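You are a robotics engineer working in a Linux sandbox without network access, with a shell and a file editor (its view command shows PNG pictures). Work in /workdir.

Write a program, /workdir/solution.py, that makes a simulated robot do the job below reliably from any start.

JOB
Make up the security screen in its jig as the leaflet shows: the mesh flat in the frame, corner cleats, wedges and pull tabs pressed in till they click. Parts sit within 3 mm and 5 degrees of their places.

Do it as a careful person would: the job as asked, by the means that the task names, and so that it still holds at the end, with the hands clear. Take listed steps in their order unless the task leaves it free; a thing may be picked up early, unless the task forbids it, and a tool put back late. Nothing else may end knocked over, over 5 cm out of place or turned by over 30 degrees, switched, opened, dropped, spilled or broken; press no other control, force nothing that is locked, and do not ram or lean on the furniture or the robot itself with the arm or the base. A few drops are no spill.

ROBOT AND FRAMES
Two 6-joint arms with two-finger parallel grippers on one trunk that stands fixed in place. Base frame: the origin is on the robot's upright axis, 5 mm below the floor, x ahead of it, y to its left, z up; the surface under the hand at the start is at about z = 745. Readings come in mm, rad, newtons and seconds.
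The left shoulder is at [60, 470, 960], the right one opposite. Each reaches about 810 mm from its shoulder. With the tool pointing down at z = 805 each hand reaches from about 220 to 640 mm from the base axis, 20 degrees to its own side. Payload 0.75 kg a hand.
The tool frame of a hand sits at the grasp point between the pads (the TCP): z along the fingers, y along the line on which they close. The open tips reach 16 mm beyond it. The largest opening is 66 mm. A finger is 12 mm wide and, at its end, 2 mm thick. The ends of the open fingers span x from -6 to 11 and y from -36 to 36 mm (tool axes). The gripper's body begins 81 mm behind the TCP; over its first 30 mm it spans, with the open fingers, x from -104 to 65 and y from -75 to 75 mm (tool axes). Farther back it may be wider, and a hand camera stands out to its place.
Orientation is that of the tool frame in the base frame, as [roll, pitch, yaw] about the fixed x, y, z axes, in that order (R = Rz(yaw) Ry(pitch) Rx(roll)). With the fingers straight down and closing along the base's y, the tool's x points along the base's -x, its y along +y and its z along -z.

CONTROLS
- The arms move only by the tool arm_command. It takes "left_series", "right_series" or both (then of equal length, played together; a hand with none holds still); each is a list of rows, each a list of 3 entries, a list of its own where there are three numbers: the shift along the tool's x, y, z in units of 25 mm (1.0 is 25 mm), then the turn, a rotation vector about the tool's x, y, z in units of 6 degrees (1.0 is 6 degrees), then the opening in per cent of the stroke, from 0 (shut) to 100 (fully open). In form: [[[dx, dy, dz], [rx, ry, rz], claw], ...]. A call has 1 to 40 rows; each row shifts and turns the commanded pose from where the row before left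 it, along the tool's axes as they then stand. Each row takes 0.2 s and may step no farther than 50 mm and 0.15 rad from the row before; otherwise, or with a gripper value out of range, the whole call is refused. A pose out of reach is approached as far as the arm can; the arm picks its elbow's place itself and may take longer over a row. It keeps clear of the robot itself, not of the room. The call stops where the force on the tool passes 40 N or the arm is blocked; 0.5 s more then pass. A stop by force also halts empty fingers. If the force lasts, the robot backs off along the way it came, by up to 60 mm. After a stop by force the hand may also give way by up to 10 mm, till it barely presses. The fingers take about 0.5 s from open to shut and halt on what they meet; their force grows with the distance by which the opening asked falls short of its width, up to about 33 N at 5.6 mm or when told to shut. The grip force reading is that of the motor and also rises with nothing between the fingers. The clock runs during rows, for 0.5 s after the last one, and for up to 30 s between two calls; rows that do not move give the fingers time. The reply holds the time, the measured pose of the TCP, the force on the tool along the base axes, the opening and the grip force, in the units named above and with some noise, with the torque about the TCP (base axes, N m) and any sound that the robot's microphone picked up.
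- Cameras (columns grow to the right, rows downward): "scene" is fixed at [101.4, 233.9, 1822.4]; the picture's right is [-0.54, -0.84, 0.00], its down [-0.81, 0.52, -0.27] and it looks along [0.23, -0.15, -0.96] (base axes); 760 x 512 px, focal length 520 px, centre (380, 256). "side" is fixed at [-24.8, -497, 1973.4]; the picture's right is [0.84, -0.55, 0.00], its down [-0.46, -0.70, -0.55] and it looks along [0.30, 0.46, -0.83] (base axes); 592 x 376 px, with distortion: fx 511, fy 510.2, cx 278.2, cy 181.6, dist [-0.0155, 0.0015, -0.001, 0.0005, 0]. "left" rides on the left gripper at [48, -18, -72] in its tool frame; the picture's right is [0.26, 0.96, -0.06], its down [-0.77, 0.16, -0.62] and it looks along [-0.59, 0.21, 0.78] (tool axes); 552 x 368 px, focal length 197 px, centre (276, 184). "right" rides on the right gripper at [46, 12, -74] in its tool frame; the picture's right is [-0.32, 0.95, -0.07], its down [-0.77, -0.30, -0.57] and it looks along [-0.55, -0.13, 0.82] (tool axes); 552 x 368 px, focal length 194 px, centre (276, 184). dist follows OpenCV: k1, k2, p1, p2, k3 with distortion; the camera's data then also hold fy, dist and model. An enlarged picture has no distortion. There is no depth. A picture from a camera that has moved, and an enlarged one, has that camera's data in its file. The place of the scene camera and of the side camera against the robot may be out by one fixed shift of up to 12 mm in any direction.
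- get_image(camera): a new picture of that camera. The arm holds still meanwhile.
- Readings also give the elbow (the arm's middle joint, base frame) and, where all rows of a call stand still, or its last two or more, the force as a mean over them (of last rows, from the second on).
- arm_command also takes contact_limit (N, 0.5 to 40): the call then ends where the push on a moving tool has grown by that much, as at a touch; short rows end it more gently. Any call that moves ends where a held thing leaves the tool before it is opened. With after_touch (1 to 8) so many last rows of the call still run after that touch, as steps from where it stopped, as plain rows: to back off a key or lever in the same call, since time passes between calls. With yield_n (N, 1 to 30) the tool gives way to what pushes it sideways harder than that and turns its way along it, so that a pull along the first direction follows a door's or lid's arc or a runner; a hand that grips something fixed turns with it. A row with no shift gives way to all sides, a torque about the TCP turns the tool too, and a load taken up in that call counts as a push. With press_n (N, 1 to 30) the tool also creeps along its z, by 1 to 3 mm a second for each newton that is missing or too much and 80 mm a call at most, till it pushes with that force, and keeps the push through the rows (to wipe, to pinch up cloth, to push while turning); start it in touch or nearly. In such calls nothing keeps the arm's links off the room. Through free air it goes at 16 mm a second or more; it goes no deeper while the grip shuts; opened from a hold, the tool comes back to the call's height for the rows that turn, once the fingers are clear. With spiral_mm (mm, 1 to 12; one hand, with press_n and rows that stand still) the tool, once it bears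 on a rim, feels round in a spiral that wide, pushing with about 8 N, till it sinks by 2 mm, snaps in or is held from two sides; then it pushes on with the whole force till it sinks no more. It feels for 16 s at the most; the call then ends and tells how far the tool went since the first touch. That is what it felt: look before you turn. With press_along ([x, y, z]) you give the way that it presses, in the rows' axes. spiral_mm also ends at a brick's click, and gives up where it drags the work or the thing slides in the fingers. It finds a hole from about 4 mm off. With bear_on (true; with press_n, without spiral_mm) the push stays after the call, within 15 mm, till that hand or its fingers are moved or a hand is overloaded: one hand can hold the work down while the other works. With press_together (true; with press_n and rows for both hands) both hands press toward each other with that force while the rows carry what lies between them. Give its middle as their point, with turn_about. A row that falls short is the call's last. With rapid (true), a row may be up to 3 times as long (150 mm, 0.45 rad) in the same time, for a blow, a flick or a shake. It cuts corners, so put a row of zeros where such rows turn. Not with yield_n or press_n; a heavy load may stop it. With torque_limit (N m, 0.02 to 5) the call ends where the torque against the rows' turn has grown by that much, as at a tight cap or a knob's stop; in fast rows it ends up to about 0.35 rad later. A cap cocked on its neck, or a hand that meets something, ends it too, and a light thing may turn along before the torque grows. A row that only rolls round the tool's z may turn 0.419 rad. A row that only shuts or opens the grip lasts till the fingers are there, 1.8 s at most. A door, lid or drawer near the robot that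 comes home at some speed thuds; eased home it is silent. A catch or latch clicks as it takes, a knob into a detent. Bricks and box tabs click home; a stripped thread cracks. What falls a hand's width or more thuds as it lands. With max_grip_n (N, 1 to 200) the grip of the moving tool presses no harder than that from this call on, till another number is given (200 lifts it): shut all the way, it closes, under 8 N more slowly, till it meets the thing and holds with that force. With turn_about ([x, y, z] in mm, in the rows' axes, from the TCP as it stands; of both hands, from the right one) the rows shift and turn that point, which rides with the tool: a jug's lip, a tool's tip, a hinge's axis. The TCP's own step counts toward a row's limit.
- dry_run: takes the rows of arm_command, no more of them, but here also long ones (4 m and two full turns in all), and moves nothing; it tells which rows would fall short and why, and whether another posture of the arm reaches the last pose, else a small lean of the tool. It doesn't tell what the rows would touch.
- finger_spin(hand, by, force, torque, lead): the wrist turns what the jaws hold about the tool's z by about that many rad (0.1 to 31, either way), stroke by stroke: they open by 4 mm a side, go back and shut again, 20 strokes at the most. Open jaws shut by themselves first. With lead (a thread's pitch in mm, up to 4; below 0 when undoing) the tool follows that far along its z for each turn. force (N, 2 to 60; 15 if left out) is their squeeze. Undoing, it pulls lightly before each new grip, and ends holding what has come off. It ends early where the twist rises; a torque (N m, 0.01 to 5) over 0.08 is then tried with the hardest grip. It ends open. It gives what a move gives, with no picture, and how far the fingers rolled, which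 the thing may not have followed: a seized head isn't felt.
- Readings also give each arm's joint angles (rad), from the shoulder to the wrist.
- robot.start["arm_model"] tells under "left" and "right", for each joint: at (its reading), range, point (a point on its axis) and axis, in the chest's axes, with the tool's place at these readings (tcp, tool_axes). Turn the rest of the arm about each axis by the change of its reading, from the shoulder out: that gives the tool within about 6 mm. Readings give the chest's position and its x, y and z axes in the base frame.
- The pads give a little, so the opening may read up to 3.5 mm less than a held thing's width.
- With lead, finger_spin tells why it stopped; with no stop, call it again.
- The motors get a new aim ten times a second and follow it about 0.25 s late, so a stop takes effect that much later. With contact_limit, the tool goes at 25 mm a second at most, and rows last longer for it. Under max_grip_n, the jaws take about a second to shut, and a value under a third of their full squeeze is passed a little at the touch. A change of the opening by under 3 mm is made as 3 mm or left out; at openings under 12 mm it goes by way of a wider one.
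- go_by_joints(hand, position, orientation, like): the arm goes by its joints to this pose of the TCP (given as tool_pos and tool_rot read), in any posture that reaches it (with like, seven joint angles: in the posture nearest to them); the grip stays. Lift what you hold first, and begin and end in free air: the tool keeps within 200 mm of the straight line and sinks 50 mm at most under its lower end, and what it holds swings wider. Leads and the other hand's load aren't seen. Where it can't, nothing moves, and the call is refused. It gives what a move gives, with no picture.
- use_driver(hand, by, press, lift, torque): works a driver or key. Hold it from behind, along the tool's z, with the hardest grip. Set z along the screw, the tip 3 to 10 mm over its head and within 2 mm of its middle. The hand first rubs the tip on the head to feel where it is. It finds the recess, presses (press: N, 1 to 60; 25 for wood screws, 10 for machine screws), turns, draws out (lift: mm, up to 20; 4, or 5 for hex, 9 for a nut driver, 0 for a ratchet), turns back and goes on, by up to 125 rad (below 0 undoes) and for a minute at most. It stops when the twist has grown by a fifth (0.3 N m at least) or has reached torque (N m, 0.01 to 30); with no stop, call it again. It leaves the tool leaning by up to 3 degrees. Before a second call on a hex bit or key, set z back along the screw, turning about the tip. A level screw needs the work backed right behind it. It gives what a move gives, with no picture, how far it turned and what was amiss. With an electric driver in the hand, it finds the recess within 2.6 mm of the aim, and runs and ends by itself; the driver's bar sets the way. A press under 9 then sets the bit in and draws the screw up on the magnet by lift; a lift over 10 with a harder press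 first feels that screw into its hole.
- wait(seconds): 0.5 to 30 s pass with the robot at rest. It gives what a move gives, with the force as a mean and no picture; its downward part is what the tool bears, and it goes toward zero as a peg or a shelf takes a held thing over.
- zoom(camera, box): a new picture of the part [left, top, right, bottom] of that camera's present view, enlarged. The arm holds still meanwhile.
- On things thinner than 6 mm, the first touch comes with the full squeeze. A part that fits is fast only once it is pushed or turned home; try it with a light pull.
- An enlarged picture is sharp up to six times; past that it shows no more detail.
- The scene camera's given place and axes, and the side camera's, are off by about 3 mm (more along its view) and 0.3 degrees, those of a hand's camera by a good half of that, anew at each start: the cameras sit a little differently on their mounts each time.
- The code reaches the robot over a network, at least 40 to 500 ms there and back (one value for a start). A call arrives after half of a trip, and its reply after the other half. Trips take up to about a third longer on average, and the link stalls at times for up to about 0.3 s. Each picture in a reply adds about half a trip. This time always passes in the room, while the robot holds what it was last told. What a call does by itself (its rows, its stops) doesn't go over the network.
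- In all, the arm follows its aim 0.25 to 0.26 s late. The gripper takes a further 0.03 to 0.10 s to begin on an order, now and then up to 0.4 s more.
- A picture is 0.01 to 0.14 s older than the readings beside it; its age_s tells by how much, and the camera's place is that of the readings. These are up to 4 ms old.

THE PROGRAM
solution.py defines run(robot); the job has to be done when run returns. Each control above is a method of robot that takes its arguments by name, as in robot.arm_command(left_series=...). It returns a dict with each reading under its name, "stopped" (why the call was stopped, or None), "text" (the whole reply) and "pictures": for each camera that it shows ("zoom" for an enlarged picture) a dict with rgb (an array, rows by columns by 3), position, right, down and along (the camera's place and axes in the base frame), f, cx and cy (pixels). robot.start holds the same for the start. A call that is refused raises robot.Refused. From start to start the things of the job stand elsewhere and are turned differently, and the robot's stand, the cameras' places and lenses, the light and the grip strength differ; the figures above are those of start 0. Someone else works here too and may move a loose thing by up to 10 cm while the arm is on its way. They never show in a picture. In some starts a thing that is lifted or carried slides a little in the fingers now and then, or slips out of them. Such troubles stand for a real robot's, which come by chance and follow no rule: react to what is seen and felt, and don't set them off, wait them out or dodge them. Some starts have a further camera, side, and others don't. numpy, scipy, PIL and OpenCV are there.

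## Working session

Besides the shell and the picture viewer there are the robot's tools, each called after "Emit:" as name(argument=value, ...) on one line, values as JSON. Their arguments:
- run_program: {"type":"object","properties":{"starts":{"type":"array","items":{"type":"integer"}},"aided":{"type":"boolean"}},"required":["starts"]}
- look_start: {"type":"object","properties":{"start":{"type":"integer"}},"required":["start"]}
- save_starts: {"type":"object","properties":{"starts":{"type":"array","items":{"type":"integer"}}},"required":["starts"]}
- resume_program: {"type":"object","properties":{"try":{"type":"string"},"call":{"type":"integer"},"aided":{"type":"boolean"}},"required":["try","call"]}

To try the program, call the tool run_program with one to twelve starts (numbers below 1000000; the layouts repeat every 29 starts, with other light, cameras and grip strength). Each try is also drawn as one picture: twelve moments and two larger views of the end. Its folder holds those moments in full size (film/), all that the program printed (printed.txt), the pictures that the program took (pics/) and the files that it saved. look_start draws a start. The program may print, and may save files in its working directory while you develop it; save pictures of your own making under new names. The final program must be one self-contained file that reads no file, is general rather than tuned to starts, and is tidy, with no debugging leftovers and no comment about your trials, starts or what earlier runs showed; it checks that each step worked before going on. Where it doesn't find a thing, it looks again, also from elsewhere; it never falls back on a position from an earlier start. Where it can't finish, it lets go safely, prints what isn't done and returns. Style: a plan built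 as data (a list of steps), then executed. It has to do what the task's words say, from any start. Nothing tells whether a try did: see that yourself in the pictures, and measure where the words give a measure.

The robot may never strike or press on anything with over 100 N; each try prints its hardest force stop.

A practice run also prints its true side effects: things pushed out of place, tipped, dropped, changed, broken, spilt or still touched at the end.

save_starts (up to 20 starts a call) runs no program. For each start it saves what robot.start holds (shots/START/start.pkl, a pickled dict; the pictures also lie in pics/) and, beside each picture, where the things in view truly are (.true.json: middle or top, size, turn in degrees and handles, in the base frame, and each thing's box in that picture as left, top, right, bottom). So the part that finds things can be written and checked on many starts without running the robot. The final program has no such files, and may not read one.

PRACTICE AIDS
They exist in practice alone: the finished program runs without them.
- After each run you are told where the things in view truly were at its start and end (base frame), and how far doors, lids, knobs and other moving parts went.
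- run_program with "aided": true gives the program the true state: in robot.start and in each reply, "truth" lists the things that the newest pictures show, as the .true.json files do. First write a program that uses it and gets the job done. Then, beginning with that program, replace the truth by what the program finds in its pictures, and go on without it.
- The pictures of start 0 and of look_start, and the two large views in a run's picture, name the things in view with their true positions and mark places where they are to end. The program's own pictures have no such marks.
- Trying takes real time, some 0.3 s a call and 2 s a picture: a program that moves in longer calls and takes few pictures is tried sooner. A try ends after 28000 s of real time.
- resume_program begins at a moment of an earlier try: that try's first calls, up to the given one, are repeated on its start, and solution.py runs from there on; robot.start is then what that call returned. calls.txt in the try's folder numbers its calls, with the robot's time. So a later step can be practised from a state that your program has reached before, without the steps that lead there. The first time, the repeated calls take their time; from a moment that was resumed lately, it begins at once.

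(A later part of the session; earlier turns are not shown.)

```bash
cd /workdir; cat src/f_arm.py; cat src/a_geom.py
```

```text
# ---------------------------------------------------------------- moving an arm

def stride(first, second):
    """The length of a step between two tool poses; a turn counts like the arc of a 330 mm lever."""
    twist = twist_between(first, second)
    return max(np.linalg.norm(twist[:3]), 330 * np.linalg.norm(twist[3:]))


class Arm:
    """One arm with its gripper and camera.  Poses are the tool's true ones, on the scene camera's map.

    Friction makes each joint trail its command by a lag that depends on the way it last moved; the lags are
    learnt as the arm goes and added to the commands.  The joints are springs, so a force is a further offset.
    """
    STROKE, READING_SIGNS = 65.9, {'left': (-1, 1, 1, -1, 1, -1), 'right': 1}
    FAST, BRISK, SLOW = 36.0, 15.0, 5.0
    HOOK = np.array([14, 26, 24, 24, 24, 26]) / 1000
    LAG_LIMIT = np.array([25, 55, 55, 60, 45, 35]) / 1000
    STIFFNESS = np.array([100, 260, 200, 25, 100, 18]) * 1000.0

    def __init__(self, robot, side):
        self.robot, self.side = robot, side
        self.joints = self.width = None
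        self.clicks, self.knocks, self.adrift = 0, 0, True
        self.note(robot.start)
        self.aim, self.opening = chain(side, self.joints)[0], self.STROKE
        self.calibration = Calibration(side, inv(self.aim) @ View(robot.start['pictures'][side]).told)
        self.lags = np.array([[-5, -30, -13, -2, -3, -5], [5, -5, -2, 2, 3, 5]]) / 1000
        self.ways = np.zeros(6)
        self.load = self.load_in_tool = self.load_width = None

    def note(self, reply):
        """Takes in the readings; gives the reason if the robot stopped."""
        pose = shift(reply[f'{self.side}_tool_pos'])
        pose[:3, :3] = Rotation.from_euler('xyz', reply[f'{self.side}_tool_rot']).as_matrix()
        self.joints, self.width = joints_of(self.side, pose), reply[f'{self.side}_grip_width']
        self.clicks += bool(re.search('heard.*(snap|click)', reply['text']))
        self.adrift |= 'out of reach' in reply['text']
        return reply['stopped']

    @property
    def pose(self):
        return self.calibration.tool(self.joints)

    @property
    def tip(self):
        return apply(self.pose, TIP)

    @property
    def fingers(self):
        return Body(finger_shape(round(2 * self.width) / 2), self.pose)

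    def joints_for(self, pose):
        return np.clip(self.calibration.joints(pose), JOINT_LOW, JOINT_HIGH)

    def give(self, force):
        """The offsets of the joints' commands that make the fingertips push with this force."""
        pose, rates = chain(self.side, self.joints)
        return rates.T @ np.r_[force, np.cross(pose[:3, :3] @ TIP, force)] / self.STIFFNESS

    def lose_aim(self):
        self.aim, self.adrift = chain(self.side, self.joints + self.lags.mean(0))[0], True

    def anchor(self):
        """Restates the commanded pose, which a stop leaves unknown.  The tool has to be in free air."""
        if self.adrift:
            self.lose_aim()
            angles = Rotation.from_matrix(self.aim[:3, :3]).as_euler('xyz')
            posture = np.insert(self.joints * self.READING_SIGNS[self.side], 2, 0)
            with contextlib.suppress(self.robot.Refused):
                self.adrift = bool(self.note(self.robot.go_by_joints(
                    hand=self.side, position=self.aim[:3, 3].tolist(), orientation=angles.tolist(), like=posture.tolist())))

    def send(self, aims, touching=False):
        """Commands these poses in turn; tells whether all went through.  Only an intended touch may stop them."""
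        rows, claw = [], float(np.clip(100 * self.opening / self.STROKE, 0, 100))
        for aim in aims:
            count = int(stride(self.aim, aim) / 48) + 1
            for step in [twist_between(self.aim, aim) / count] * count:
                row, self.aim = inv(self.aim) @ twisted(self.aim, step), twisted(self.aim, step)
                rows.append([(row[:3, 3] / 25).tolist(), (rotvec(row) / (6 * DEG)).tolist(), claw])
        for first in range(0, len(rows), 40):
            stop = self.note(self.robot.arm_command(**{f'{self.side}_series': rows[first:first + 40]})) or ''
            if stop:
                self.lose_aim()
            if self.load and ('left the tool' in stop or self.width < max(self.load_width - 4, 0.3)):
                thing, self.load = self.load, None
                raise Lost(thing, 'slipped out of the fingers')
            if stop and not touching:
                self.knocks += 1
                raise Trouble(f'the {self.side} arm was {stop.split(";")[0]}')
            if stop:
                return False
        return True

    def follow(self, *legs, force=np.zeros(3), touching=False):
        """Goes straight in joint space along legs of (joints, mm a row)."""
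        start, aims, give = self.joints, [], self.give(force)
        for end, pace in legs:
            poses = [chain(self.side, joints)[0] for joints in np.linspace(start, end, 5)]
            count = max(1, round(4 * max(map(stride, poses, poses[1:])) / pace))
            for joints in np.linspace(start, end, count + 1)[1:]:
                self.ways = np.clip(self.ways + (end - start) / count / 0.0015, -1, 1)
                lag = self.lags.mean(0) + self.ways * (self.lags[1] - self.lags[0]) / 2
                aims.append(chain(self.side, joints + lag + give)[0])
            start = end
        return self.send(aims, touching)

    def arrive(self, pose, legs=()):
        """Comes down on the pose through free air with every joint on the move, and learns the lags from it."""
        goal = self.joints_for(pose)
        back = self.joints_for(shift(14 * Z) @ pose) - goal
        rising = (back < 0.004).astype(int)
        hook = goal + (1 - 2 * rising) * np.maximum(np.abs(back), self.HOOK)
        self.anchor()
        self.follow(*legs, (hook, self.BRISK), (hook, self.BRISK), (goal, 9.0))
        miss = goal - self.joints
        if np.abs(miss).max() > 0.08:
            self.lose_aim()
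            self.knocks += 1
            raise Trouble(f'the {self.side} arm did not get where it was sent')
        if not self.adrift:
            change = np.clip(miss, -0.015, 0.015) * np.where(rising == [[0], [1]], 0.6, 0.2)
            self.lags = np.clip(self.lags + change, -self.LAG_LIMIT, self.LAG_LIMIT)
            self.adrift = (np.abs(self.lags) == self.LAG_LIMIT).any()

    def settle(self, pose, points, tolerance):
        """Repeats the arrival until these points of the tool frame lie within the tolerance, which widens."""
        for attempt in range(16):
            if (apart(self.pose, pose, points) < np.multiply(tolerance, 1.14 ** attempt)).all():
                return
            self.arrive(pose)
        raise Trouble(f'the {self.side} arm does not come to rest where it should')

    def glide(self, step, pace=SLOW):
        """Shifts the tool in a straight line; it may touch things on the way."""
        count = int(np.linalg.norm(step) / 25) + 1
        legs = [(self.joints_for(shift(step * (k + 1) / count) @ self.pose), pace) for k in range(count)]
        return self.follow(*legs, touching=True)

    def sink(self, depth):
        """Lowers the fingertips by this much, or till they bear lightly on something."""
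        height = self.tip[2] - depth
        going = self.glide(-depth * Z)
        for _ in range(2):
            if going and self.tip[2] > height + 1.0:
                going = self.send([shift(max(height - self.tip[2], -2.5) * Z) @ self.aim], touching=True)

    def press(self, most):
        """Bears down ever harder, up to about this force or till something clicks, and lets off again."""
        start, give, clicks, tip = joints_of(self.side, self.aim), self.give(-Z), self.clicks, self.tip
        for force in np.linspace(0, most, int(np.ceil(most / 6)) + 1)[1:]:
            if not self.send([chain(self.side, start + (force - less) * give)[0] for less in (2.5, 0)], touching=True):
                return self.clicks > clicks
            if self.clicks > clicks or np.linalg.norm(self.tip - tip) > 9:
                break
        self.send([chain(self.side, start + share * force * give)[0] for share in (0.6, 0.3, 0)], touching=True)
        return self.clicks > clicks

    def drag(self, pose, load):
        """Takes the tool to the pose with the fingertips bearing on something, pulling as much as friction asks."""
        goal, pull = apply(pose, TIP), np.zeros(3)
        way = unit((goal - self.tip) * (1, 1, 0))
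        for _ in range(10 + int(np.linalg.norm(goal - self.tip) / 8)):
            tip, left = self.tip, twist_between(self.pose, pose, self.tip) * (1, 1, 0, 1, 1, 1)
            step = left * min(1, 15 / max(np.linalg.norm(left[:3]), 1))
            joints = self.joints_for(twisted(self.pose, step, tip))
            if not self.follow((joints, self.SLOW), force=pull - load * Z, touching=True):
                return
            short = (tip + step[:3] - self.tip) * (1, 1, 0)
            pull += unit(short) * min(0.5 + 0.2 * np.linalg.norm(short), 1.5)
            if (goal - self.tip) @ way < 0.4 or np.linalg.norm(pull) > 1.3 * load or abs(goal - self.tip)[2] > 9:
                break
        self.follow((self.joints, self.SLOW), force=-load * Z, touching=True)

    def grip(self, opening):
        self.opening = opening
        self.send([self.aim] * 2)

    def sweep(self, poses, openings):
        for pose, self.opening in zip(poses, openings):
            self.follow((self.joints_for(pose), 9.0))

    def picture(self):
        view = View(self.robot.get_image(camera=self.side)['pictures'][self.side])
        self.joints = joints_of(self.side, view.told @ inv(self.calibration.mount))
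        view.pose = self.camera(self.calibration.values)
        self.calibration.wander(self.pose[:3, 3])
        return view

    def camera(self, values):
        return self.calibration.camera(self.joints, values)

    def learn_fingers(self, view):
        """Finds the camera's place on the gripper from how it sees the fingers."""
        tips, roots = (Body(finger_shape(self.width, FINGER_SECTIONS[k:k + 2]), np.eye(4)) for k in (0, 1))
        self.calibration.learn(view, self.calibration.camera_in_tool, TIP, [tips], [roots], doubt_of(0.5, 0.2))


"""Makes up the small security screen in its jig, in the order of the leaflet.

Every part has a solid model.  The scene camera finds the jig and the loose parts; the hand cameras
match the same models' edges to steer the fingers onto a part and the held part into its seat.
Lengths are in mm, angles in rad, poses are 4 x 4 matrices.
"""
import contextlib
import copy
import functools
import itertools
import re
from collections import Counter, namedtuple

import cv2
import numpy as np
from scipy.ndimage import gaussian_filter1d
from scipy.spatial.distance import cdist
from scipy.spatial.transform import Rotation

DEG = np.pi / 180
X, Y, Z = np.eye(3)
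SHOULDERS = {'left': np.array([60.0, 470.0, 960.0]), 'right': np.array([60.0, -470.0, 960.0])}


class Trouble(Exception):
    """Something did not work out as it should."""


class Lost(Trouble):
    """It is no longer known where a thing is."""

    def __init__(self, thing, how):
        super().__init__(f'the {thing.kind.name} {how}')
        self.thing = thing


# ---------------------------------------------------------------- poses

def unit(v):
    return v / np.maximum(np.linalg.norm(v, axis=-1, keepdims=True), 1e-12)


def shift(x, y=None, z=None):
    pose = np.eye(4)
    pose[:3, 3] = x if y is None else (x, y, z)
    return pose


def turn(vector, about=None):
    """The turn by a rotation vector about a point."""
    pose = np.eye(4)
    pose[:3, :3] = cv2.Rodrigues(np.asarray(vector, float))[0]
    if about is not None:
        pose[:3, 3] = about - pose[:3, :3] @ about
    return pose


def inv(pose):
    back = np.eye(4)
    back[:3, :3] = pose[:3, :3].T
    back[:3, 3] = -pose[:3, :3].T @ pose[:3, 3]
    return back


def apply(pose, points):
    return np.asarray(points, float) @ pose[:3, :3].T + pose[:3, 3]


def rotvec(pose):
    return Rotation.from_matrix(pose[:3, :3]).as_rotvec()


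def twisted(pose, twist, about=None):
    """The pose shifted by twist[:3] and turned by twist[3:] about a point (its origin by default)."""
    return shift(twist[:3]) @ turn(twist[3:], pose[:3, 3] if about is None else about) @ pose


def twist_between(start, end, about=None):
    about = start[:3, 3] if about is None else about
    motion = end @ inv(start)
    return np.r_[apply(motion, about) - about, rotvec(motion)]


def apart(first, second, points):
    """How far the points of a body move, at most, along each axis between two of its poses."""
    return np.abs(apply(first, points) - apply(second, points)).max(0)


def heading(pose):
    return np.arctan2(pose[1, 0], pose[0, 0])


def wrap(angle):
    return (angle + np.pi) % (2 * np.pi) - np.pi
```

```bash
cd /workdir; cat src/d_bench.py; cat dev/dbg.py; cat dev/x5.py; cat dev/rec.py
```

```text
# ---------------------------------------------------------------- what lies on the bench

# faces: the ways a part can lie, the usual ones first; tint: the weights of log colour that make it stand out.
Kind = namedtuple('Kind', 'name shape outline count symmetric tint faces rare_faces')
YELLOWISH, GREENISH, LIGHT, DIM = (1.0, 0.3, -0.9), (-1.3, 1.4, -0.25), (0.3, 0.3, 0.3), (-0.35, -0.2, -0.05)
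TABLE_HEIGHT = 742.0
SURE, LIKELY = 1.05, 0.75
UNDRAWN = {'board': 1.0, 'mesh': 0.62}  # These don't look like their drawings, so their likeness is taken for granted.
HALF_TURN = turn(np.pi * Z)


def rolled(*angles):
    return [turn(angle * DEG * X) for angle in angles]


def trapezium(length, width, mitre=0.0):
    x, y = length / 2, width / 2
    return np.array([(-x, -y), (x, -y), (x - mitre, y), (mitre - x, y), (-x, -y)])


def part_kinds(scale):
    """The kinds of loose things, the large ones first."""
    angle = np.array([(-24, -24), (24, -24), (24, -9), (-9, -9), (-9, 24), (-24, 24), (-24, -24)])
    flat, toppled, anyhow = (rolled(0), []), (rolled(0), rolled(180, 90)), (rolled(0, 49, 90, 180), [])
    rows = (('board', board_solids(), trapezium(140, 156), 1, True, YELLOWISH, *flat),
            ('mesh', mesh_solids(), trapezium(178, 118), 1, True, DIM, *flat),
            ('long bar', bar_solids(FRAME_LONG, False), trapezium(239, 36, 36), 2, False, GREENISH, *toppled),
            ('short bar', bar_solids(FRAME_SHORT, True), trapezium(179, 36, 36), 2, False, GREENISH, *toppled),
            ('long wedge', wedge_solids(103.5, 92), trapezium(207, 16), 2, True, DIM, *anyhow),
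            ('short wedge', wedge_solids(57, 56.4), trapezium(114, 16), 2, True, DIM, *anyhow),
            ('cleat', cleat_solids(), angle, 4, False, LIGHT, *toppled),
            ('tab', tab_solids(), trapezium(28, 28), 2, True, DIM, rolled(90, 0), []))
    return {name: Kind(name, Shape(solids, scale), outline * scale, *rest) for name, solids, outline, *rest in rows}


class Thing:
    """A loose thing, with the covariance of its pose about its middle and how well its model fitted the picture."""

    def __init__(self, kind, pose, doubt, merit=SURE):
        self.kind, self.pose, self.doubt, self.merit = kind, pose, doubt, merit
        self.clicked = self.seated = False

    @property
    def body(self):
        return Body(self.kind.shape, self.pose)

    @property
    def middle(self):
        return apply(self.pose, self.kind.shape.middle)


def corners_of(body):
    return apply(body.pose, body.shape.corners)


def lying(shape, face, x, y, yaw, floor):
    """The pose of a shape that lies on the given face, with its middle above (x, y)."""
    pose = turn(yaw * Z) @ face @ shift(-shape.middle)
    return shift(x, y, floor - apply(pose, shape.corners)[:, 2].min()) @ pose


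class Plan:
    """A picture as seen from straight above, for finding outlines."""
    STEP, CORNER, SIZE = 2.5, np.array([100.0, -800.0]), (340, 640)
    PLACES = np.moveaxis(np.indices(SIZE), 0, -1) * STEP + CORNER

    def __init__(self, view, beyond_table):
        self.view, self.height = view, TABLE_HEIGHT + 10
        pixels = view.project(np.dstack([self.PLACES, np.full(self.SIZE, self.height)]))[0]
        tones = cv2.GaussianBlur(np.log(sample(view.rgb, pixels) + 20), (0, 0), 0.9)
        reach = np.min([np.linalg.norm(self.PLACES - point[:2], axis=2) for point in SHOULDERS.values()], 0)
        self.shown = view.shows(pixels) & ~beyond_table
        self.free = self.shown & (reach < 780) & (np.abs(self.PLACES - (600, 30)) < (405, 660)).all(2)
        self.even = self.free & (cv2.morphologyEx(tones, cv2.MORPH_GRADIENT, np.ones((3, 3))).max(2) < 0.12)
        self.cast = np.median(tones[self.even], axis=0) if self.even.any() else np.zeros(3, np.float32)
        self.tones, self.ground = tones - self.cast, np.full(self.SIZE, -0.08, np.float32)
        self.changed = np.zeros(self.SIZE, bool)

    @classmethod
    def cells(cls, points):
        return np.round((points[..., :2] - cls.CORNER) / cls.STEP).astype(np.int32)

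    @classmethod
    def area(cls, points):
        """The cells within the hull of the points."""
        mask = np.zeros(cls.SIZE, np.uint8)
        return cv2.fillConvexPoly(mask, cv2.convexHull(cls.cells(points)[:, ::-1]), 1).astype(bool)

    @classmethod
    def read(cls, grid, points):
        return grid[tuple(np.moveaxis(np.clip(cls.cells(points), 0, np.subtract(cls.SIZE, 1)), -1, 0))]

    def lifted(self, place, height):
        """Where a thing that shows at this place of the plan really is, if it is that high."""
        eye = self.view.pose[:3, 3]
        return eye[:2] + (place - eye[:2]) * (eye[2] - height) / (eye[2] - self.height)

    def beyond_table(self):
        """The cells outside the hull of the even patches that have the table's colour."""
        count, labels = cv2.connectedComponents(cv2.erode(np.uint8(self.even), np.ones((7, 7))))
        grey = [k for k in range(1, count) if np.ptp(np.median(self.tones[labels == k], axis=0)) < 0.18]
        return self.free & ~self.area(self.PLACES[cv2.dilate(np.uint8(np.isin(labels, grey)), np.ones((11, 11))) > 0])

    def compare(self, earlier):
        """Marks the cells around which things look otherwise than in an earlier plan."""
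        change = self.tones - earlier.tones
        change = np.abs(change - cv2.blur(change, (61, 61))).mean(2) > 0.08
        self.changed = cv2.blur(np.float32(change), (11, 11)) > 0.1

    def cover(self, body, but=False):
        """Rules out what the body hides."""
        eye, corners = self.view.pose[:3, 3], corners_of(body)
        stretch = (eye[2] - self.height) / np.maximum(eye[2] - corners[:, 2:], 20)
        self.free &= ~self.area(eye + (corners - eye) * stretch) | but

    def note(self, thing):
        """Takes in a known thing.  Wedges lie on the board, and a dropped part may lie on those that are seated."""
        if thing.kind.name == 'board':
            self.ground[self.area(corners_of(thing.body))] = -0.4
        elif thing.merit >= SURE or thing.seated:
            self.cover(thing.body, self.changed & thing.seated)

    def outlines(self, corners, tint, count, yaws, where=True, rims=False):
        """The best (score, place, yaw) at which a line through the corners shows, with the tint to its left.

        With rims, the tint may also be in the line alone.
        """
        slope = np.array(np.gradient(np.maximum(self.tones @ np.float32(tint), self.ground)))
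        slope *= self.shown / np.sqrt((slope ** 2).sum(0) + 0.02 ** 2)
        radius = np.linalg.norm(corners, axis=1).max()
        rim = int(radius / self.STEP) + 3
        slope = np.pad(slope, ((0, 0), (rim, rim), (rim, rim)))
        best, angles = np.zeros(self.SIZE, np.float32), np.zeros(self.SIZE)
        for yaw in np.arange(*yaws, 3.5 / radius):
            turned, sides = np.asarray(corners) @ turn(yaw * Z)[:2, :2].T, []
            for a, b in zip(turned, turned[1:]):
                inward = np.float32(unit(b - a)[::-1] * (-1, 1))
                field = inward[0] * slope[0] + inward[1] * slope[1]
                if rims:
                    field = np.maximum(field, -0.8 * np.roll(field, -np.round(1.6 * inward).astype(int), (0, 1)))
                points = np.linspace(a, b, 4 + int(np.linalg.norm(b - a) / 22))[1:-1] - inward
                cells = np.round(points / self.STEP).astype(int) + rim
                sides.append(sum(field[i:i + self.SIZE[0], j:j + self.SIZE[1]] for i, j in cells) / len(cells))
            score = 0.6 * sum(sides) / len(sides) + 0.4 * np.minimum.reduce(sides)
            angles[score > best] = yaw
            best = np.maximum(best, score)
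        best, found = (best + 0.2 * self.changed) * self.free * where, []
        for _ in range(count):
            cell = np.unravel_index(best.argmax(), self.SIZE)
            found.append((best[cell], self.PLACES[cell], angles[cell]))
            best[np.linalg.norm(self.PLACES - self.PLACES[cell], axis=2) < 15] = 0
        return found


class Bench:
    """The jig and the things around it, as the scene camera shows them."""

    def __init__(self, robot):
        self.robot = robot
        self.things, self.lost, self.vain_searches = [], [], Counter()
        self.fixtures = {f'trunk {k}': Body(Shape([solid]), np.eye(4)) for k, solid in enumerate(trunk_solids())}
        self.overview = self.earlier = self.scale = self.kinds = self.footprints = None
        self.beyond_table = np.zeros(Plan.SIZE, bool)

    @property
    def jig(self):
        return self.fixtures['jig'].pose

    def bodies(self, *but):
        return [*self.fixtures.values(), *(thing.body for thing in self.things if thing not in but)]

    def of_kind(self, name):
        return [thing for thing in self.things if thing.kind.name == name]

    def loose(self, name):
        return [thing for thing in self.of_kind(name) if not thing.seated]

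    def on_jig(self, point):
        return (np.abs(apply(inv(self.jig), point)) < self.fixtures['jig'].shape.high)[:2].all()

    def lose(self, thing):
        self.things.remove(thing)
        self.lost.append(thing)

    def prepared(self, view, kind, point):
        return view.woven(point) if kind.name == 'mesh' else view

    def look(self):
        self.overview = View(self.robot.get_image(camera='scene')['pictures']['scene'])
        return Plan(self.overview, self.beyond_table)

    def close_up(self, point, radius):
        view = self.overview
        pixel, depth = view.project(point)
        half = view.size * np.clip(view.focal * (radius + 15) / depth / view.size[1], 1 / 12, 1 / 2)
        pixel = np.clip(pixel, half, view.size - half)
        box = np.clip(np.r_[pixel - half, pixel + half], 0, np.tile(view.size, 2))
        return View(self.robot.zoom(camera='scene', box=box.tolist())['pictures']['zoom'])

    def find_jig(self):
        """Finds the jig, whose apparent size gives the size of all parts, and the leaflet behind it."""
        plan, trials = self.look(), []
        for scale in (0.94, 0.98, 1.02, 1.06):
            trials.append((*plan.outlines(trapezium(280, 220) * scale, YELLOWISH, 1, (0, np.pi))[0], scale))
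        _, place, yaw, scale = max(trials, key=lambda trial: trial[0])
        pose = shift(*place, TABLE_HEIGHT + PLATE * scale) @ turn((yaw - np.pi) * Z)
        view = self.close_up(pose[:3, 3], 185)
        eye = view.pose[:3, 3]
        for size in (5.0, 1.0):
            ray = np.r_[unit(pose[:3, 3] - eye), 0, 0, 0] * 5 * size
            doubt = doubt_of(size, (0.02, 0.02, 0.3 * size)) + np.outer(ray, ray)
            found = match([(view, [])], [Body(Shape(jig_solids(), scale), pose)], pose[:3, 3], doubt)
            pose = found.motion @ pose
            ratio = (eye[2] - TABLE_HEIGHT) / (eye[2] - pose[2, 3] + PLATE * scale)
            pose[:3, 3], scale = eye + ratio * (pose[:3, 3] - eye), scale * ratio
        if found.share < 0.35:
            raise Trouble('the jig is not to be seen')
        self.scale, self.kinds, self.beyond_table = scale, part_kinds(scale), plan.beyond_table()
        self.fixtures['jig'] = Body(Shape(jig_solids(), scale), pose)

        behind = (plan.PLACES - pose[:2, 3]) @ pose[:2, :2]
        where = (np.abs(behind[..., 0]) < 250) & (behind[..., 1] > 110) & (behind[..., 1] < 330)
        lower_edge = [(x, 0) for x in (-215, -100, 0, 100, 215)]
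        score, place, yaw = plan.outlines(lower_edge, LIGHT, 1, (-120 * DEG, -60 * DEG), where)[0]
        if score > 0.2:
            self.fixtures['leaflet'] = Body(Shape(leaflet_solids()), shift(*place, TABLE_HEIGHT) @ turn(yaw * Z))

    def floor_under(self, points, *but):
        return heights_under(points, self.bodies(*but), TABLE_HEIGHT)

    def free_places(self, thing, face):
        """Poses in which the thing could lie firmly on the table or on the work, and how awkward they are."""
        shape, jig = thing.kind.shape, self.fixtures['jig']
        worktop, work, heights = Plan.area(self.footprints), Plan.area(corners_of(jig)), np.full(Plan.SIZE, TABLE_HEIGHT)
        heights[work] = self.floor_under(Plan.PLACES[work], thing)
        for body in self.bodies(thing, *(other for other in self.things if other.seated)):
            if body is not jig:
                heights[Plan.area(corners_of(body))] = np.inf
        points = shape.points[np.argsort(shape.rank)[:60]]
        spread = apply(lying(shape, face, 0, 0, 0, 0), points)[:, :2]
        ends = np.c_[spread > 0.4 * spread.max(0), spread < 0.4 * spread.min(0)]
        found = []
        for level in (0, PLATE, PLATE + STOP_HEIGHT, PLATE + BAR_HEIGHT):
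            floor = TABLE_HEIGHT + level * self.scale
            room = cv2.distanceTransform(np.uint8(heights < floor + 1), cv2.DIST_L2, 3) * Plan.STEP * worktop
            middles = Plan.PLACES[::6, ::6][((room > 10) & (work | (level == 0)))[::6, ::6]]
            poses = np.array([lying(shape, face, 0, 0, yaw * DEG, floor) for yaw in range(0, 360, 10)])
            poses = (np.array([shift(x, y, 0) for x, y in middles]).reshape(-1, 1, 4, 4) @ poses).reshape(-1, 4, 4)
            outline = points @ poses[:, :2, :3].transpose(0, 2, 1) + poses[:, None, :2, 3]
            least, borne = Plan.read(room, outline).min(1), Plan.read(heights, outline) > floor - 1
            costs = (np.linalg.norm(poses[:, :2, 3] - self.jig[:2, 3], axis=1) / 1500 + 0.5 * (level > 0)
                     + 2 * np.maximum(1 - least / 40, 0) ** 2 + 0.8 * (1 - borne.mean(1)))
            firm = (least > 8) & (borne @ ends).all(1)
            found.append((poses[firm], costs[firm]))
        return (np.concatenate(column) for column in zip(*found))

    def support(self, kind, face, place, yaw):
        """The height of what a thing at this place would lie on, and whether it would lie level."""
        shape = kind.shape
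        if kind.name == 'board':
            return TABLE_HEIGHT, True
        if kind.name == 'mesh' and 'rest' not in self.fixtures:
            return TABLE_HEIGHT + REST_HEIGHT, True
        floors = self.floor_under(apply(lying(shape, face, *place, yaw, 0), shape.points[shape.rank < 0.1]))
        low, floor = np.percentile(floors, (20, 75))
        for board in self.of_kind('board'):
            parallel = abs(wrap(4 * (yaw - heading(board.pose)))) < 4 * 8 * DEG
            on_it = np.abs(apply(inv(board.pose), np.r_[place, 0])[:2]).max() < 80 * self.scale
            if 'wedge' in kind.name and parallel and on_it and face[2, 2] > 0.99:
                return TABLE_HEIGHT + BOARD_FLOOR * self.scale, True
        return floor, floor - low < 1

    def examine(self, plan, kind, place, yaw, faces):
        """Takes a closer look at an outline; gives the thing in the pose that fits best."""
        shape, trials, sight, view = kind.shape, [], None, None
        for face in faces:
            floor, level = self.support(kind, face, place, yaw)
            lean = 1.0 if level else 4.0
            x, y = plan.lifted(place, floor + 0.7 * np.ptp(apply(face, shape.corners)[:, 2]))
            if not view:
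                sight = self.close_up([x, y, floor], shape.radius) if plan.view is self.overview else plan.view
                view = self.prepared(sight, kind, [x, y, floor])
            ways = 4 if shape.radius < 45 or kind.name == 'board' else 2
            for way in range(ways // 2 if kind.symmetric and abs(face[2, 2]) > 0.99 else ways):
                pose = lying(shape, face, x, y, yaw + way * 2 * np.pi / ways, floor)
                axes = turn(heading(pose) * Z)
                roll = 4.0 if kind.name == 'tab' else 0.5 * lean ** 2
                slack = 9.0 if kind.name in UNDRAWN else 4.0
                doubt = doubt_of((slack, slack, 0.2 * lean ** 2), (roll, 0.1 * lean ** 2, 220 / shape.radius), axes)
                found = match([(view, self.bodies())], [Body(shape, pose)], apply(pose, shape.middle), doubt)
                doubt = doubt_of((1.5 * lean, 1.5 * lean, lean), (2 * roll + 2, lean, 50 / shape.radius), axes)
                thing = Thing(kind, found.motion @ pose, doubt)
                like = UNDRAWN.get(kind.name) or likeness(sight, thing.body, self.bodies(), TABLE_HEIGHT, plan.cast)
                thing.merit = min(like + found.share, 5 * like) * ~Plan.read(self.beyond_table, thing.middle)
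                trials.append((like + found.share / 2 + 0.02 * (face is kind.faces[0]), thing))
            if level and floor > TABLE_HEIGHT + 1 and trials[0][1].merit > SURE:
                break
        return max(trials, key=lambda trial: trial[0])[1]

    def find(self, plan, kind, where=True):
        """Adds the missing things of this kind that the plan shows."""
        def missing():
            return len(self.of_kind(kind.name)) < kind.count

        def add(thing):
            self.things.append(thing)
            plan.note(thing)

        if not missing():
            return
        for thing in self.things:
            plan.note(thing)
        doubtful, yaws = [], (0, np.pi * (2 - kind.symmetric))
        for score, place, yaw in plan.outlines(kind.outline, kind.tint, 12, yaws, where, kind.name not in UNDRAWN):
            if score > 0.4 and missing() and plan.read(plan.free, place):
                thing = self.examine(plan, kind, place, yaw, kind.faces)
                if thing.merit < LIKELY and score > 0.7 and kind.rare_faces:
                    thing = self.examine(plan, kind, place, yaw, kind.faces + kind.rare_faces)
                thing.merit += min(score, 1) - 0.8
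                misled = sum(other.kind is kind and np.linalg.norm(other.middle - thing.middle) < 10 for other in self.lost)
                if thing.merit - 0.1 * misled >= SURE:
                    add(thing)
                elif thing.merit > LIKELY - 0.1 * self.vain_searches[kind.name]:
                    doubtful.append((thing.merit - 0.1 * misled, place, thing))
        for _, place, thing in sorted(doubtful, key=lambda row: -row[0]):
            if missing() and plan.read(plan.free, place):
                add(thing)

    def mesh_on_frame(self, margin=0.0):
        """The pose of the mesh against the frame, taken to lie half sunk into its recess; None if it isn't there."""
        shape, pose = self.kinds['mesh'].shape, self.jig @ shift((BAR_LEDGE + BAR_HEIGHT) / 2 * self.scale * Z)
        view = self.close_up(pose[:3, 3], shape.radius + margin)
        pose, share = match_weave(view, Body(shape, pose))
        frame = [thing.body for thing in self.things if thing.seated]
        if share < 0.55 or not frame:
            return None
        sights = [(view, [Body(shape, pose), self.fixtures['jig']])]
        return inv(match(sights, frame, self.jig[:3, 3], doubt_of((1.5, 1.5, 0.01), (0.01, 0.01, 0.5))).motion) @ pose

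    def survey(self, wanted, anew):
        """Looks for the wanted kind, and for other things where something has changed since the last look anew.

        Things on the jig are left as they are known, as the hands have seen them better.
        """
        def holds_good(thing):
            moved = plan.changed[Plan.area(corners_of(thing.body))].mean() > 0.1
            return self.on_jig(thing.middle) or not moved and (thing.merit >= SURE or thing.kind.name != wanted)

        plan = self.look()
        plan.compare(self.earlier or plan)
        self.things = list(filter(holds_good, self.things))
        boards = set(self.of_kind('board'))
        if 'leaflet' in self.fixtures:
            plan.cover(self.fixtures['leaflet'])
        if wanted == 'mesh' and not self.of_kind('mesh'):
            pose = self.mesh_on_frame()
            self.things += [Thing(self.kinds['mesh'], pose, doubt_of(2, 1))] * (pose is not None)
        for kind in self.kinds.values():
            self.find(plan, kind, kind.name == wanted or not self.earlier or plan.changed)
        for board in set(self.of_kind('board')) - boards:
            self.things.remove(board)
            self.things.append(self.examine(plan, board.kind, board.middle[:2], heading(board.pose), rolled(0)))
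        if anew or not self.earlier:
            self.earlier = plan
        for mesh in self.of_kind('mesh'):
            under = shift(*mesh.middle[:2], TABLE_HEIGHT) @ turn(heading(mesh.pose) * Z)
            self.fixtures.setdefault('rest', Body(Shape(rest_solids()), under))
        if self.footprints is None:
            self.footprints = np.vstack([corners_of(self.fixtures['jig']), *(corners_of(t.body) for t in self.things)])


import pickle,os
np.set_printoptions(linewidth=200,suppress=True,precision=1)
def note(*a): LOG.append(('note',' '.join(str(x) for x in a)))
def tw(a,b,about=None):
    t=twist_between(a,b,about); return np.r_[t[:3],t[3:]/DEG]
_arr=Arm.arrive
def arrive(s,pose,*a,**k):
    _arr(s,pose,*a,**k); LOG.append(('move','arrive %s lag %s'%(tw(pose,s.pose),((joints_of(s.side,s.aim)-s.joints)*1000).round().astype(int))))
Arm.arrive=arrive
_gl=Arm.glide
def glide(s,step,*a,**k):
    p=shift(step)@s.pose; r=_gl(s,step,*a,**k); LOG.append(('move','glide %s err %s'%(step,tw(p,s.pose)))); return r
Arm.glide=glide
def save_state(f):
    b=f.bench
    A=[({k:v for k,v in vars(a).items() if k not in('robot','calibration','load')},vars(a.calibration),a in f.parked,a in f.calibrated) for a in f.arms]
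    T=[{**vars(t),'kind':t.kind.name} for t in b.things]
    LOG.append(('state',pickle.dumps((A,T,b.footprints,b.scale,{k:v.pose for k,v in b.fixtures.items()}))))
def load_state(f,blob):
    A,T,fp,s,F=pickle.loads(blob)
    b=f.bench; b.footprints=fp; b.scale=s; b.kinds=part_kinds(s)
    b.fixtures.update({k:Body({'jig':Shape(jig_solids(),s),'leaflet':Shape(leaflet_solids()),'rest':Shape(rest_solids())}[k],v) for k,v in F.items() if k in('jig','leaflet','rest')})
    b.things=[]
    for d in T:
        t=Thing(None,None,None); vars(t).update(d); t.kind=b.kinds[t.kind]; b.things.append(t)
    for a,(v,c,p,k) in zip(f.arms,A):
        vars(a).update(v); vars(a.calibration).update(c)
        if p: f.parked.add(a)
        if k: f.calibrated.add(a)
RESUME=[]; LAST=99
_co=Fitter.carry_out; _init=Fitter.__init__
def init(f,robot):
    _init(f,robot); f.skip=0
    if robot.start['time']>1:
        for run_ in RESUME:
            t=None
            for l in pickle.load(open('/workdir/runs/%s/log.pkl'%run_,'rb')):
                if l[0]=='call' and isinstance(l[4],dict): t,n=l[4].get('time'),l[1]
                if l[0]=='state' and t and abs(t-robot.start['time'])<.15 and not f.skip: load_state(f,l[1]); f.skip=sum(t.seated for t in f.bench.things); robot.n=n
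        assert f.skip,'no state'
def carry_out(f,step):
    k=[s.title for s in PLAN].index(step.title)
    if k<f.skip or k>LAST: return
    note('STEP',k,step.title); _co(f,step); save_state(f)
Fitter.carry_out=carry_out; Fitter.__init__=init
def logged(cls,name,fmt):
    old=getattr(cls,name)
    def new(s,*a,**k):
        try: r=old(s,*a,**k)
        except Trouble as e: note('  !',name,e); raise
        note('  ',name,fmt(s,r,*a)); return r
    setattr(cls,name,new)
def seat_of(f): return f.bench.jig@shift((f.bench.scale-1)*f.step.place[:3,3])@f.step.place
def off(f,t):
    g=nearest_alike(t,seat_of(f)); return tw(np.eye(4),inv(g)@t.pose,t.kind.shape.middle)
def gtxt(m): return '%s cost %.1f at %s z %s'%(m.arm.side,m.cost,apply(m.grip.pose,TIP),np.degrees(np.arcsin(m.grip.pose[:2,2])).round())
for n in ('seat','spread'): logged(Fitter,n,lambda f,r,m:'%s off %s click %s'%(gtxt(m),off(f,m.thing),m.thing.clicked))
for n in ('relay','haul'): logged(Fitter,n,lambda f,r,m:'%s to %s'%(gtxt(m),m.thing.middle))
logged(Fitter,'pick',lambda f,r,m:'w %.1f in hand %s'%(m.arm.width,tw(np.eye(4),m.grip.pose@m.arm.load_in_tool,apply(m.grip.pose,TIP))))
logged(Fitter,'touch',lambda f,r,*a:'%.1f'%r)
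logged(Fitter,'lower',lambda f,r,m,*a:'%s'%tw(np.eye(4),inv(m.goal)@m.arm.pose@m.arm.load_in_tool,m.thing.kind.shape.middle))
logged(Fitter,'inspect',lambda f,r,a,t:'%s'%off(f,t))
logged(Fitter,'watch_sheet',lambda f,r,t:'%s %s'%(off(f,t),np.array(misfit(t,seat_of(f)))))
logged(Fitter,'survey',lambda f,r:' '.join('%s%s%s'%(''.join(w[0] for w in t.kind.name.split()),t.middle.round().astype(int),'' if t.pose[2,2]>.95 else '/%d'%np.degrees(np.arccos(t.pose[2,2]))) for t in f.bench.things if not t.seated and t.kind.name==f.step.kind))
logged(Arm,'press',lambda a,r,F:'%s %s'%(F,r))
PLAN[:]=[s for s in PLAN if s.title in('left short bar','near long bar','left pull tab','left short wedge','near left cleat')]
def true_of(name,p):
    for l in LOG[::-1]:
        if l[0]=='call' and isinstance(l[4],dict):
            T=[t for t in l[4].get('truth',[]) if name.split()[-1] in t['name'] and 'board' not in t['name'] and np.linalg.norm(np.array(t['centre'])-p)<35]
            if T: return '%s t%d'%(T[0]['centre'],T[0]['tilt'])
_seat=Fitter.seat
def seat(self,move):
    _,arm,thing,grip,goal,_=move
    if 'bar' in thing.kind.name: return _seat(self,move)
    self.pick(move)
    for k in range(8):
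        a=(k//2*100+35)*DEG; o=3.0*np.array([np.cos(a),np.sin(a),0])
        if 'wedge' in thing.kind.name: o=np.array([0,2.8*np.sign(o[1]),0])
        mv=move._replace(goal=goal@shift(o)); self.bring(mv,self.step.height); c=arm.clicks; self.lower(mv)
        rel=lambda:apply(inv(goal),arm.tip)-apply(inv(arm.load_in_tool),TIP)
        before=rel(); tb=true_of(thing.kind.name,goal[:3,3]+10*Z); n=arm.robot.n; txt=''
        if k%2:
            r=arm.robot.arm_command(**{arm.side+'_series':[[[0,0,0],[0,0,0],0]]*2},press_n=6,spiral_mm=8,press_along=(-arm.aim[2,:3]).tolist())
            arm.note(r); arm.lose_aim(); txt=[t for t in r['text'].split('\n') if not t.startswith(('left_','right_','chest','time','stops so far','left joints allow','right joints allow'))]
        else:
            start=arm.pose; arm.press(LIGHT_PUSH)
            for j in range(7):
                if rel()[2]<4.5: break
                arm.drag(shift(2.8*turn(j*60*DEG*Z)[:3,0])@start,5.0); txt+=str(rel())
        note('EXP',thing.kind.name,'AB'[k%2],o,'before',before,tb,'after',rel(),true_of(thing.kind.name,goal[:3,3]+10*Z),arm.robot.n-n,txt)
        if arm.clicks>c or k==7: break
        arm.glide(20*Z)
    self.release(arm); thing.clicked=True
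Fitter.seat=seat
import pickle,traceback,time
CAP=1400
_run=run; _match=match; LOG=[]
SHAPES={}; LASTPIC=[0]; _vi=View.__init__; _wo=View.woven
def vinit(s,*a,**k): _vi(s,*a,**k); s.n=LASTPIC[0]; s.wov=None
def woven(s,*a): v=_wo(s,*a); v.wov=a; return v
View.__init__=vinit; View.woven=woven; _si=Shape.__init__
def sinit(s,solids,scale=1.0): _si(s,solids,scale); s.key=len(SHAPES); SHAPES[s.key]=([tuple(x) for x in solids],scale)
Shape.__init__=sinit; LOG.append(('shapes',SHAPES))
def match(sights,bodies,pivot,doubt):
    m=_match(sights,bodies,pivot,doubt); t=twist_between(np.eye(4),m.motion,pivot); B=lambda bs:[(b.shape.key,b.pose.astype('f4')) for b in bs]
    who=[f.name for f in traceback.extract_stack()[:-1] if f.name not in('new','<genexpr>')]
    LOG.append(('match','.'.join(who[-2:]),m.share,m.count,t,([(v.n,v.wov,v.pose.copy(),B(o)) for v,o in sights],B(bodies),np.array(pivot),doubt.copy()),m.score)); return m
class Rec:
    def __init__(s,r): s.r=r; s.start=r.start; s.Refused=r.Refused; s.n=0; LOG.append(('start',s.strip(r.start)))
    def strip(s,r):
        d=dict(r)
        if d.get('pictures'): d['pictures']={k:{a:(cv2.imencode('.png',np.asarray(b))[1] if a=='rgb' else b) for a,b in p.items()} for k,p in d['pictures'].items()}
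        return d
    def __getattr__(s,name):
        def call(**k):
            if s.n>CAP: raise SystemExit('call cap')
            s.n+=1; LASTPIC[0]=s.n; who=[f.name for f in traceback.extract_stack()[-7:-1]]
            try: r=getattr(s.r,name)(**k)
            except s.r.Refused as e: LOG.append(('call',s.n,name,k,str(e),who)); raise
            LOG.append(('call',s.n,name,k,s.strip(r),who)); return r
        return call
def run(robot):
    try: _run(Rec(robot))
    finally: pickle.dump(LOG,open('log.pkl','wb'))
```

```bash
cd /workdir; sed -n 75,207p src/b_shape.py; cat tools/ed.py tools/low.py
```

```text
            heights = (points[near] @ self.normals.reshape(-1, 3).T).reshape(-1, *self.offsets.shape)
            result[near] = np.minimum((heights - self.offsets).max(2).min(1), within)
        return result

    def cast(self, eye, rays):
        """For the rays that hit the shape: their numbers, lengths, and the normals and colours they meet."""
        rays = np.where(np.abs(rays) < 1e-9, 1e-9, rays)

        def passes(low, high, directions):
            a, b = (low - eye) / directions, (high - eye) / directions
            return np.maximum(np.minimum(a, b).max(-1), 0) <= np.maximum(a, b).min(-1)

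        near = np.flatnonzero(passes(self.low, self.high, rays))
        ray, solid = np.nonzero(passes(self.lows, self.highs, rays[near, None]))
        ray = near[ray]
        rate = np.einsum('nkj,nj->nk', self.normals[solid], rays[ray])
        rate = np.where(np.abs(rate) < 1e-12, 1e-12, rate)
        crossing = (self.offsets - self.normals @ eye)[solid] / rate
        entries = np.where(rate < 0, crossing, -np.inf)
        length = entries.max(1)
        hits = np.flatnonzero((length > 0) & (length < np.where(rate > 0, crossing, np.inf).min(1)))
        hits = hits[np.argsort(length[hits])]
        hits = hits[np.unique(ray[hits], return_index=True)[1]]
        return ray[hits], length[hits], self.normals[solid[hits], entries[hits].argmax(1)], self.colours[solid[hits]]


def gap(body, others, within=30.0):
    """About how far a body is from the nearest of the others, up to a limit."""
    least = within
    for other in others:
        motion = inv(other.pose) @ body.pose
        spacing = np.linalg.norm(apply(motion, body.shape.middle) - other.shape.middle)
        if spacing < body.shape.radius + other.shape.radius + within:
            least = min(least, other.shape.distance(apply(motion, body.shape.probes), within).min(),
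                        body.shape.distance(apply(inv(motion), other.shape.probes), within).min())
    return least


SIDES = (1, -1)
QUARTERS = tuple(itertools.product(SIDES, SIDES))
FRAME_LONG, FRAME_SHORT = 120.0, 90.0
BAR_WIDTH, BAR_HEIGHT, BAR_FLOOR, BAR_LEDGE = 36.0, 14.0, 6.0, 11.4
PLATE, STOP_HEIGHT, REST_HEIGHT, BOARD_FLOOR = 12.0, 6.8, 26.5, 9.0
MESH_LONG, MESH_SHORT, WIRE_PITCH = 90.0, 60.0, 60 / 23


def jig_solids():
    """Origin in the middle of the plate's top, x along the long bars."""
    solids = [block((-140, 140), (-110, 110), (-PLATE, 0), YELLOW, 1.5)]
    stops = (((120.4, 134.4), (44.4, 104.4)), ((74.4, 122.4), (90.4, 104.4)), ((58, 83.6), (28, 53.6)))
    for (a, b), (xs, ys) in itertools.product(QUARTERS, stops):
        solids.append(block(np.multiply(a, xs), np.multiply(b, ys), (0, STOP_HEIGHT), BROWN, top=(2, 3)))
    return solids


def bar_solids(half, pocket):
    """Origin under the middle of the outer wall, y inward."""
    steps = (0, 2.4, 14.8, 20.9, 27.3, 29.3, BAR_WIDTH)
    heights = (BAR_HEIGHT, BAR_FLOOR, BAR_HEIGHT, BAR_FLOOR, BAR_HEIGHT, BAR_LEDGE)
    solids = [Solid([[(end * (half - 0.35 - y), y, z) for y, z in ((a, 0), (b, 0), (b, h), (a, h))]
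                     for end in SIDES], GREEN) for a, b, h in zip(steps, steps[1:], heights)]
    ribs = [block((end * 13.3, end * 19), (2.4, 14.8), (BAR_FLOOR, BAR_HEIGHT), GREEN) for end in SIDES]
    return solids + ribs * pocket


def cleat_solids():
    """Origin under the outer corner, the legs along x and y."""
    head, plug = ((0.3, 48.3), (0.3, 15.2)), ((2.7, 47.3), (2.7, 14.5))
    return ([block(*head[::way], (7.8, 15.6), WHITE, 1.0) for way in SIDES]
            + [block(*plug[::way], (0, 7.8), WHITE, foot=(1.2, 1.8)) for way in SIDES])


def wedge_solids(half, tongue):
    """Origin under the middle of the tongue, x along it."""
    return [block((-half, half), (-8, 8), (7, 15), DARK, 1.5),
            block((-tongue, tongue), (-3, 3), (0, 7), DARK, foot=(1.1, 1.4))]


def tab_solids():
    """Origin under the middle of the plug, x along it."""
    return [block((-13, 13), (-5.8, 5.8), (0, 7.8), DARK, foot=(1.2, 1.8)),
            block((-16, 16), (-6.7, 6.7), (7.8, 12), DARK, 0.9),
            block((-13, 13), (-3.5, 3.5), (12, 28.6), DARK, 2.0)]


def mesh_solids():
    return [block((-MESH_LONG, MESH_LONG), (-MESH_SHORT, MESH_SHORT), (0, 2), DARK)]


def rest_solids():
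    """The room that the rest takes up under the mesh, however it is turned."""
    ring = [(62, -26), (62, 26), (38, 50), (-38, 50), (-62, 26), (-62, -26), (-38, -50), (38, -50)]
    return [Solid([[(x, y, z) for x, y in ring] for z in (0, REST_HEIGHT - 3)], BROWN)]


def board_solids():
    """Origin under the middle of the wedge board, x along its four grooves."""
    walls = (-78, -66.3, -59.7, -24.3, -17.7, 17.7, 24.3, 59.7, 66.3, 78)
    return ([block((-70, 70), (-78, 78), (0, BOARD_FLOOR), YELLOW)]
            + [block((-70, 70), ys, (BOARD_FLOOR, 16), YELLOW) for ys in zip(walls[::2], walls[1::2])])


TIP = np.array([3.4, 0.0, 15.4])
FINGER_SECTIONS = ((15.4, -1.3, 8.6, -0.1, 0.7), (-30, -16.3, 17.9, 3.6, 20.5), (-62, -30, 26, 5, 36))


@functools.lru_cache(maxsize=200)
def finger_shape(opening, sections=FINGER_SECTIONS):
    """Both fingers in the tool frame."""
    solids = []
    for side in SIDES:
        rings = [[(x, side * (opening / 2 + y), z) for x, y in ((x0, y0), (x1, y0), (x1, y1), (x0, y1))]
                 for z, x0, x1, y0, y1 in sections]
        solids += [Solid(pair, BLACK) for pair in zip(rings, rings[1:])]
    return Shape(solids)


GRIPPER = Shape([block((-104, 65), (-75, 75), (-111, -81), BLACK), block((-60, 60), (-60, 60), (-230, -111), BLACK),
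                 block((28, 68), (-42, 42), (-81, -60), BLACK)])


def trunk_solids():
    """The robot's plinth, and the room that each arm keeps free round its own foot."""
    ring = [97 * turn(k * np.pi / 4 * Z)[:3, 0] for k in range(8)]
    feet = [Solid([shoulder + ring + z * Z for z in (-220, 40)], BLACK) for shoulder in SHOULDERS.values()]
    return [block((-100, 160), (-590, 590), (740, 800), BLACK), *feet]


def leaflet_solids():
    """Origin under the middle of the lower edge; it leans back along y."""
    return [Solid([[(x, 0, 0), (x, 155, 270), (x, 220, 0)] for x in (-225, 225)], WHITE)]


def sub(f,a,b):
    f='/workdir/src/'+f if '/' not in f else f
    s=open(f).read(); assert s.count(a)==1,(f,s.count(a),a); open(f,'w').write(s.replace(a,b))
def between(f,a,b,new):
    f='/workdir/src/'+f if '/' not in f else f
    s=open(f).read(); assert s.count(a)==1,(f,s.count(a),a); i=s.index(a); j=s.index(b,i+1) if b else len(s); open(f,'w').write(s[:i]+new+s[j:])
import pickle,sys,glob,re
for r in sorted(glob.glob('/workdir/runs/%s_start*'%sys.argv[1]),key=lambda s:int(s.split('start')[-1])):
    out=''; n=0
    for l in pickle.load(open(r+'/log.pkl','rb')):
        if l[0]=='call': n=l[1]
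        if l[0]!='note': continue
        t=l[1].split()
        if t[0]=='STEP': out+=' %s@%d:'%(t[1],n)
        elif t[0]=='lower':
            v=[float(x) for x in re.findall(r'-?[\d.]+',l[1])]; out+='v' if v[2]<4.5 else '(%.0f,%.0f,%.0f)'%tuple(v[:3])
        elif t[0]=='press' and (t[2]=='True' or float(t[1])>7): out+='*' if t[2]=='True' else 'o'
        elif t[0]=='!' and t[1] in('seat','relay','haul','spread','inspect','watch_sheet'): out+='!'+('S' if 'slipped' in l[1] else 'M' if 'missed' in l[1] else 'L' if 'where it was' in l[1] and 'sent' not in l[1] else 'K' if 'stopped' in l[1] or 'sent' in l[1] else '')
        else: out+={'pick':'p','relay':'_','haul':'~','touch':'t'}.get(t[0],'')
    print(r.split('start')[-1]+':',out[:int(sys.argv[2]) if len(sys.argv)>2 else 420].replace('-0,','0,').replace('t~','~'),n)
```

```bash
cd /workdir; ls runs | tr '\n' ' ' | cut -c1-1500; du -sh runs; df -h . | tail -1; cat > /tmp/sl.py <<'E'
import pickle,glob,re
for r in sorted(glob.glob('/workdir/runs/0[12]*_start*')):
    try: L=pickle.load(open(r+'/log.pkl','rb'))
    except Exception: continue
    t0=None; step=''; carry=0;tp=0
    for l in L:
        if l[0]=='note' and l[1].startswith('STEP'): step=l[1]
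        if l[0]=='call' and isinstance(l[4],dict) and l[2]=='arm_command':
            side='left' if 'left_series' in l[3] else 'right'
            if 'grip' in l[5] and ('pick' in l[5] or 'spread' in l[5]): t0=l[4]['time']; p0=l[4][side+'_tool_pos']
            if 'left the tool' in (l[4]['stopped'] or ''):
                p=l[4][side+'_tool_pos']
                print(r[14:],l[1],step[5:],'dt %.1f'%(l[4]['time']-t0),'d',[round(a-b) for a,b in zip(p,p0)],[w for w in l[5] if w!='new'][-5:-1])
E
python3 /tmp/sl.py
```

```text
002_start3 003_start0 004_start0 005_start0 006_start0 007_start0 008_start0 008_start1 008_start10 008_start11 008_start12 008_start14 008_start3 008_start4 008_start5 008_start7 008_start8 008_start9 009_start0 010_start0 011_start0 012_start0 012_start1 012_start3 013_start0 014_start0 014_start1 015_start0 016_start0 016_start3 016_start9 017_start0 017_start9 018_start0 018_start11 018_start12 018_start14 018_start4 018_start5 018_start7 018_start9 019_start0 019_start1 019_start10 019_start12 019_start13 019_start2 019_start3 019_start5 019_start6 019_start8 020_start0 020_start1 020_start13 
5.9G	runs
/dev/vda        252G  7.7G   74G  10% /
014_start1 136 short bar dt 2.3 d [0, 1, 37] ['pick', 'glide', 'glide', 'follow']
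018_start11 103 0 far long bar dt 4.0 d [57, -44, 57] ['travel', 'arrive', 'arrive', 'follow']
018_start11 129 0 far long bar dt 2.0 d [2, 1, 37] ['pick', 'glide', 'glide', 'follow']
018_start11 283 3 right short bar dt 1.9 d [-2, 0, 33] ['pick', 'glide', 'glide', 'follow']
018_start12 360 8 mesh dt 9.5 d [-6, -39, -19] ['spread', 'glide', 'glide', 'follow']
018_start5 341 3 right short bar dt 7.0 d [25, 164, 58] ['travel', 'arrive', 'arrive', 'follow']
018_start7 55 0 far long bar dt 4.5 d [-3, 3, 101] ['travel', 'arrive', 'arrive', 'follow']
019_start1 75 1 near long bar dt 5.7 d [-145, -222, 50] ['travel', 'arrive', 'arrive', 'follow']
019_start5 854 12 left short wedge dt 4.9 d [-3, 20, 53] ['travel', 'arrive', 'arrive', 'follow']
019_start6 201 2 left short bar dt 11.1 d [-76, 72, 102] ['travel', 'arrive', 'arrive', 'follow']
```

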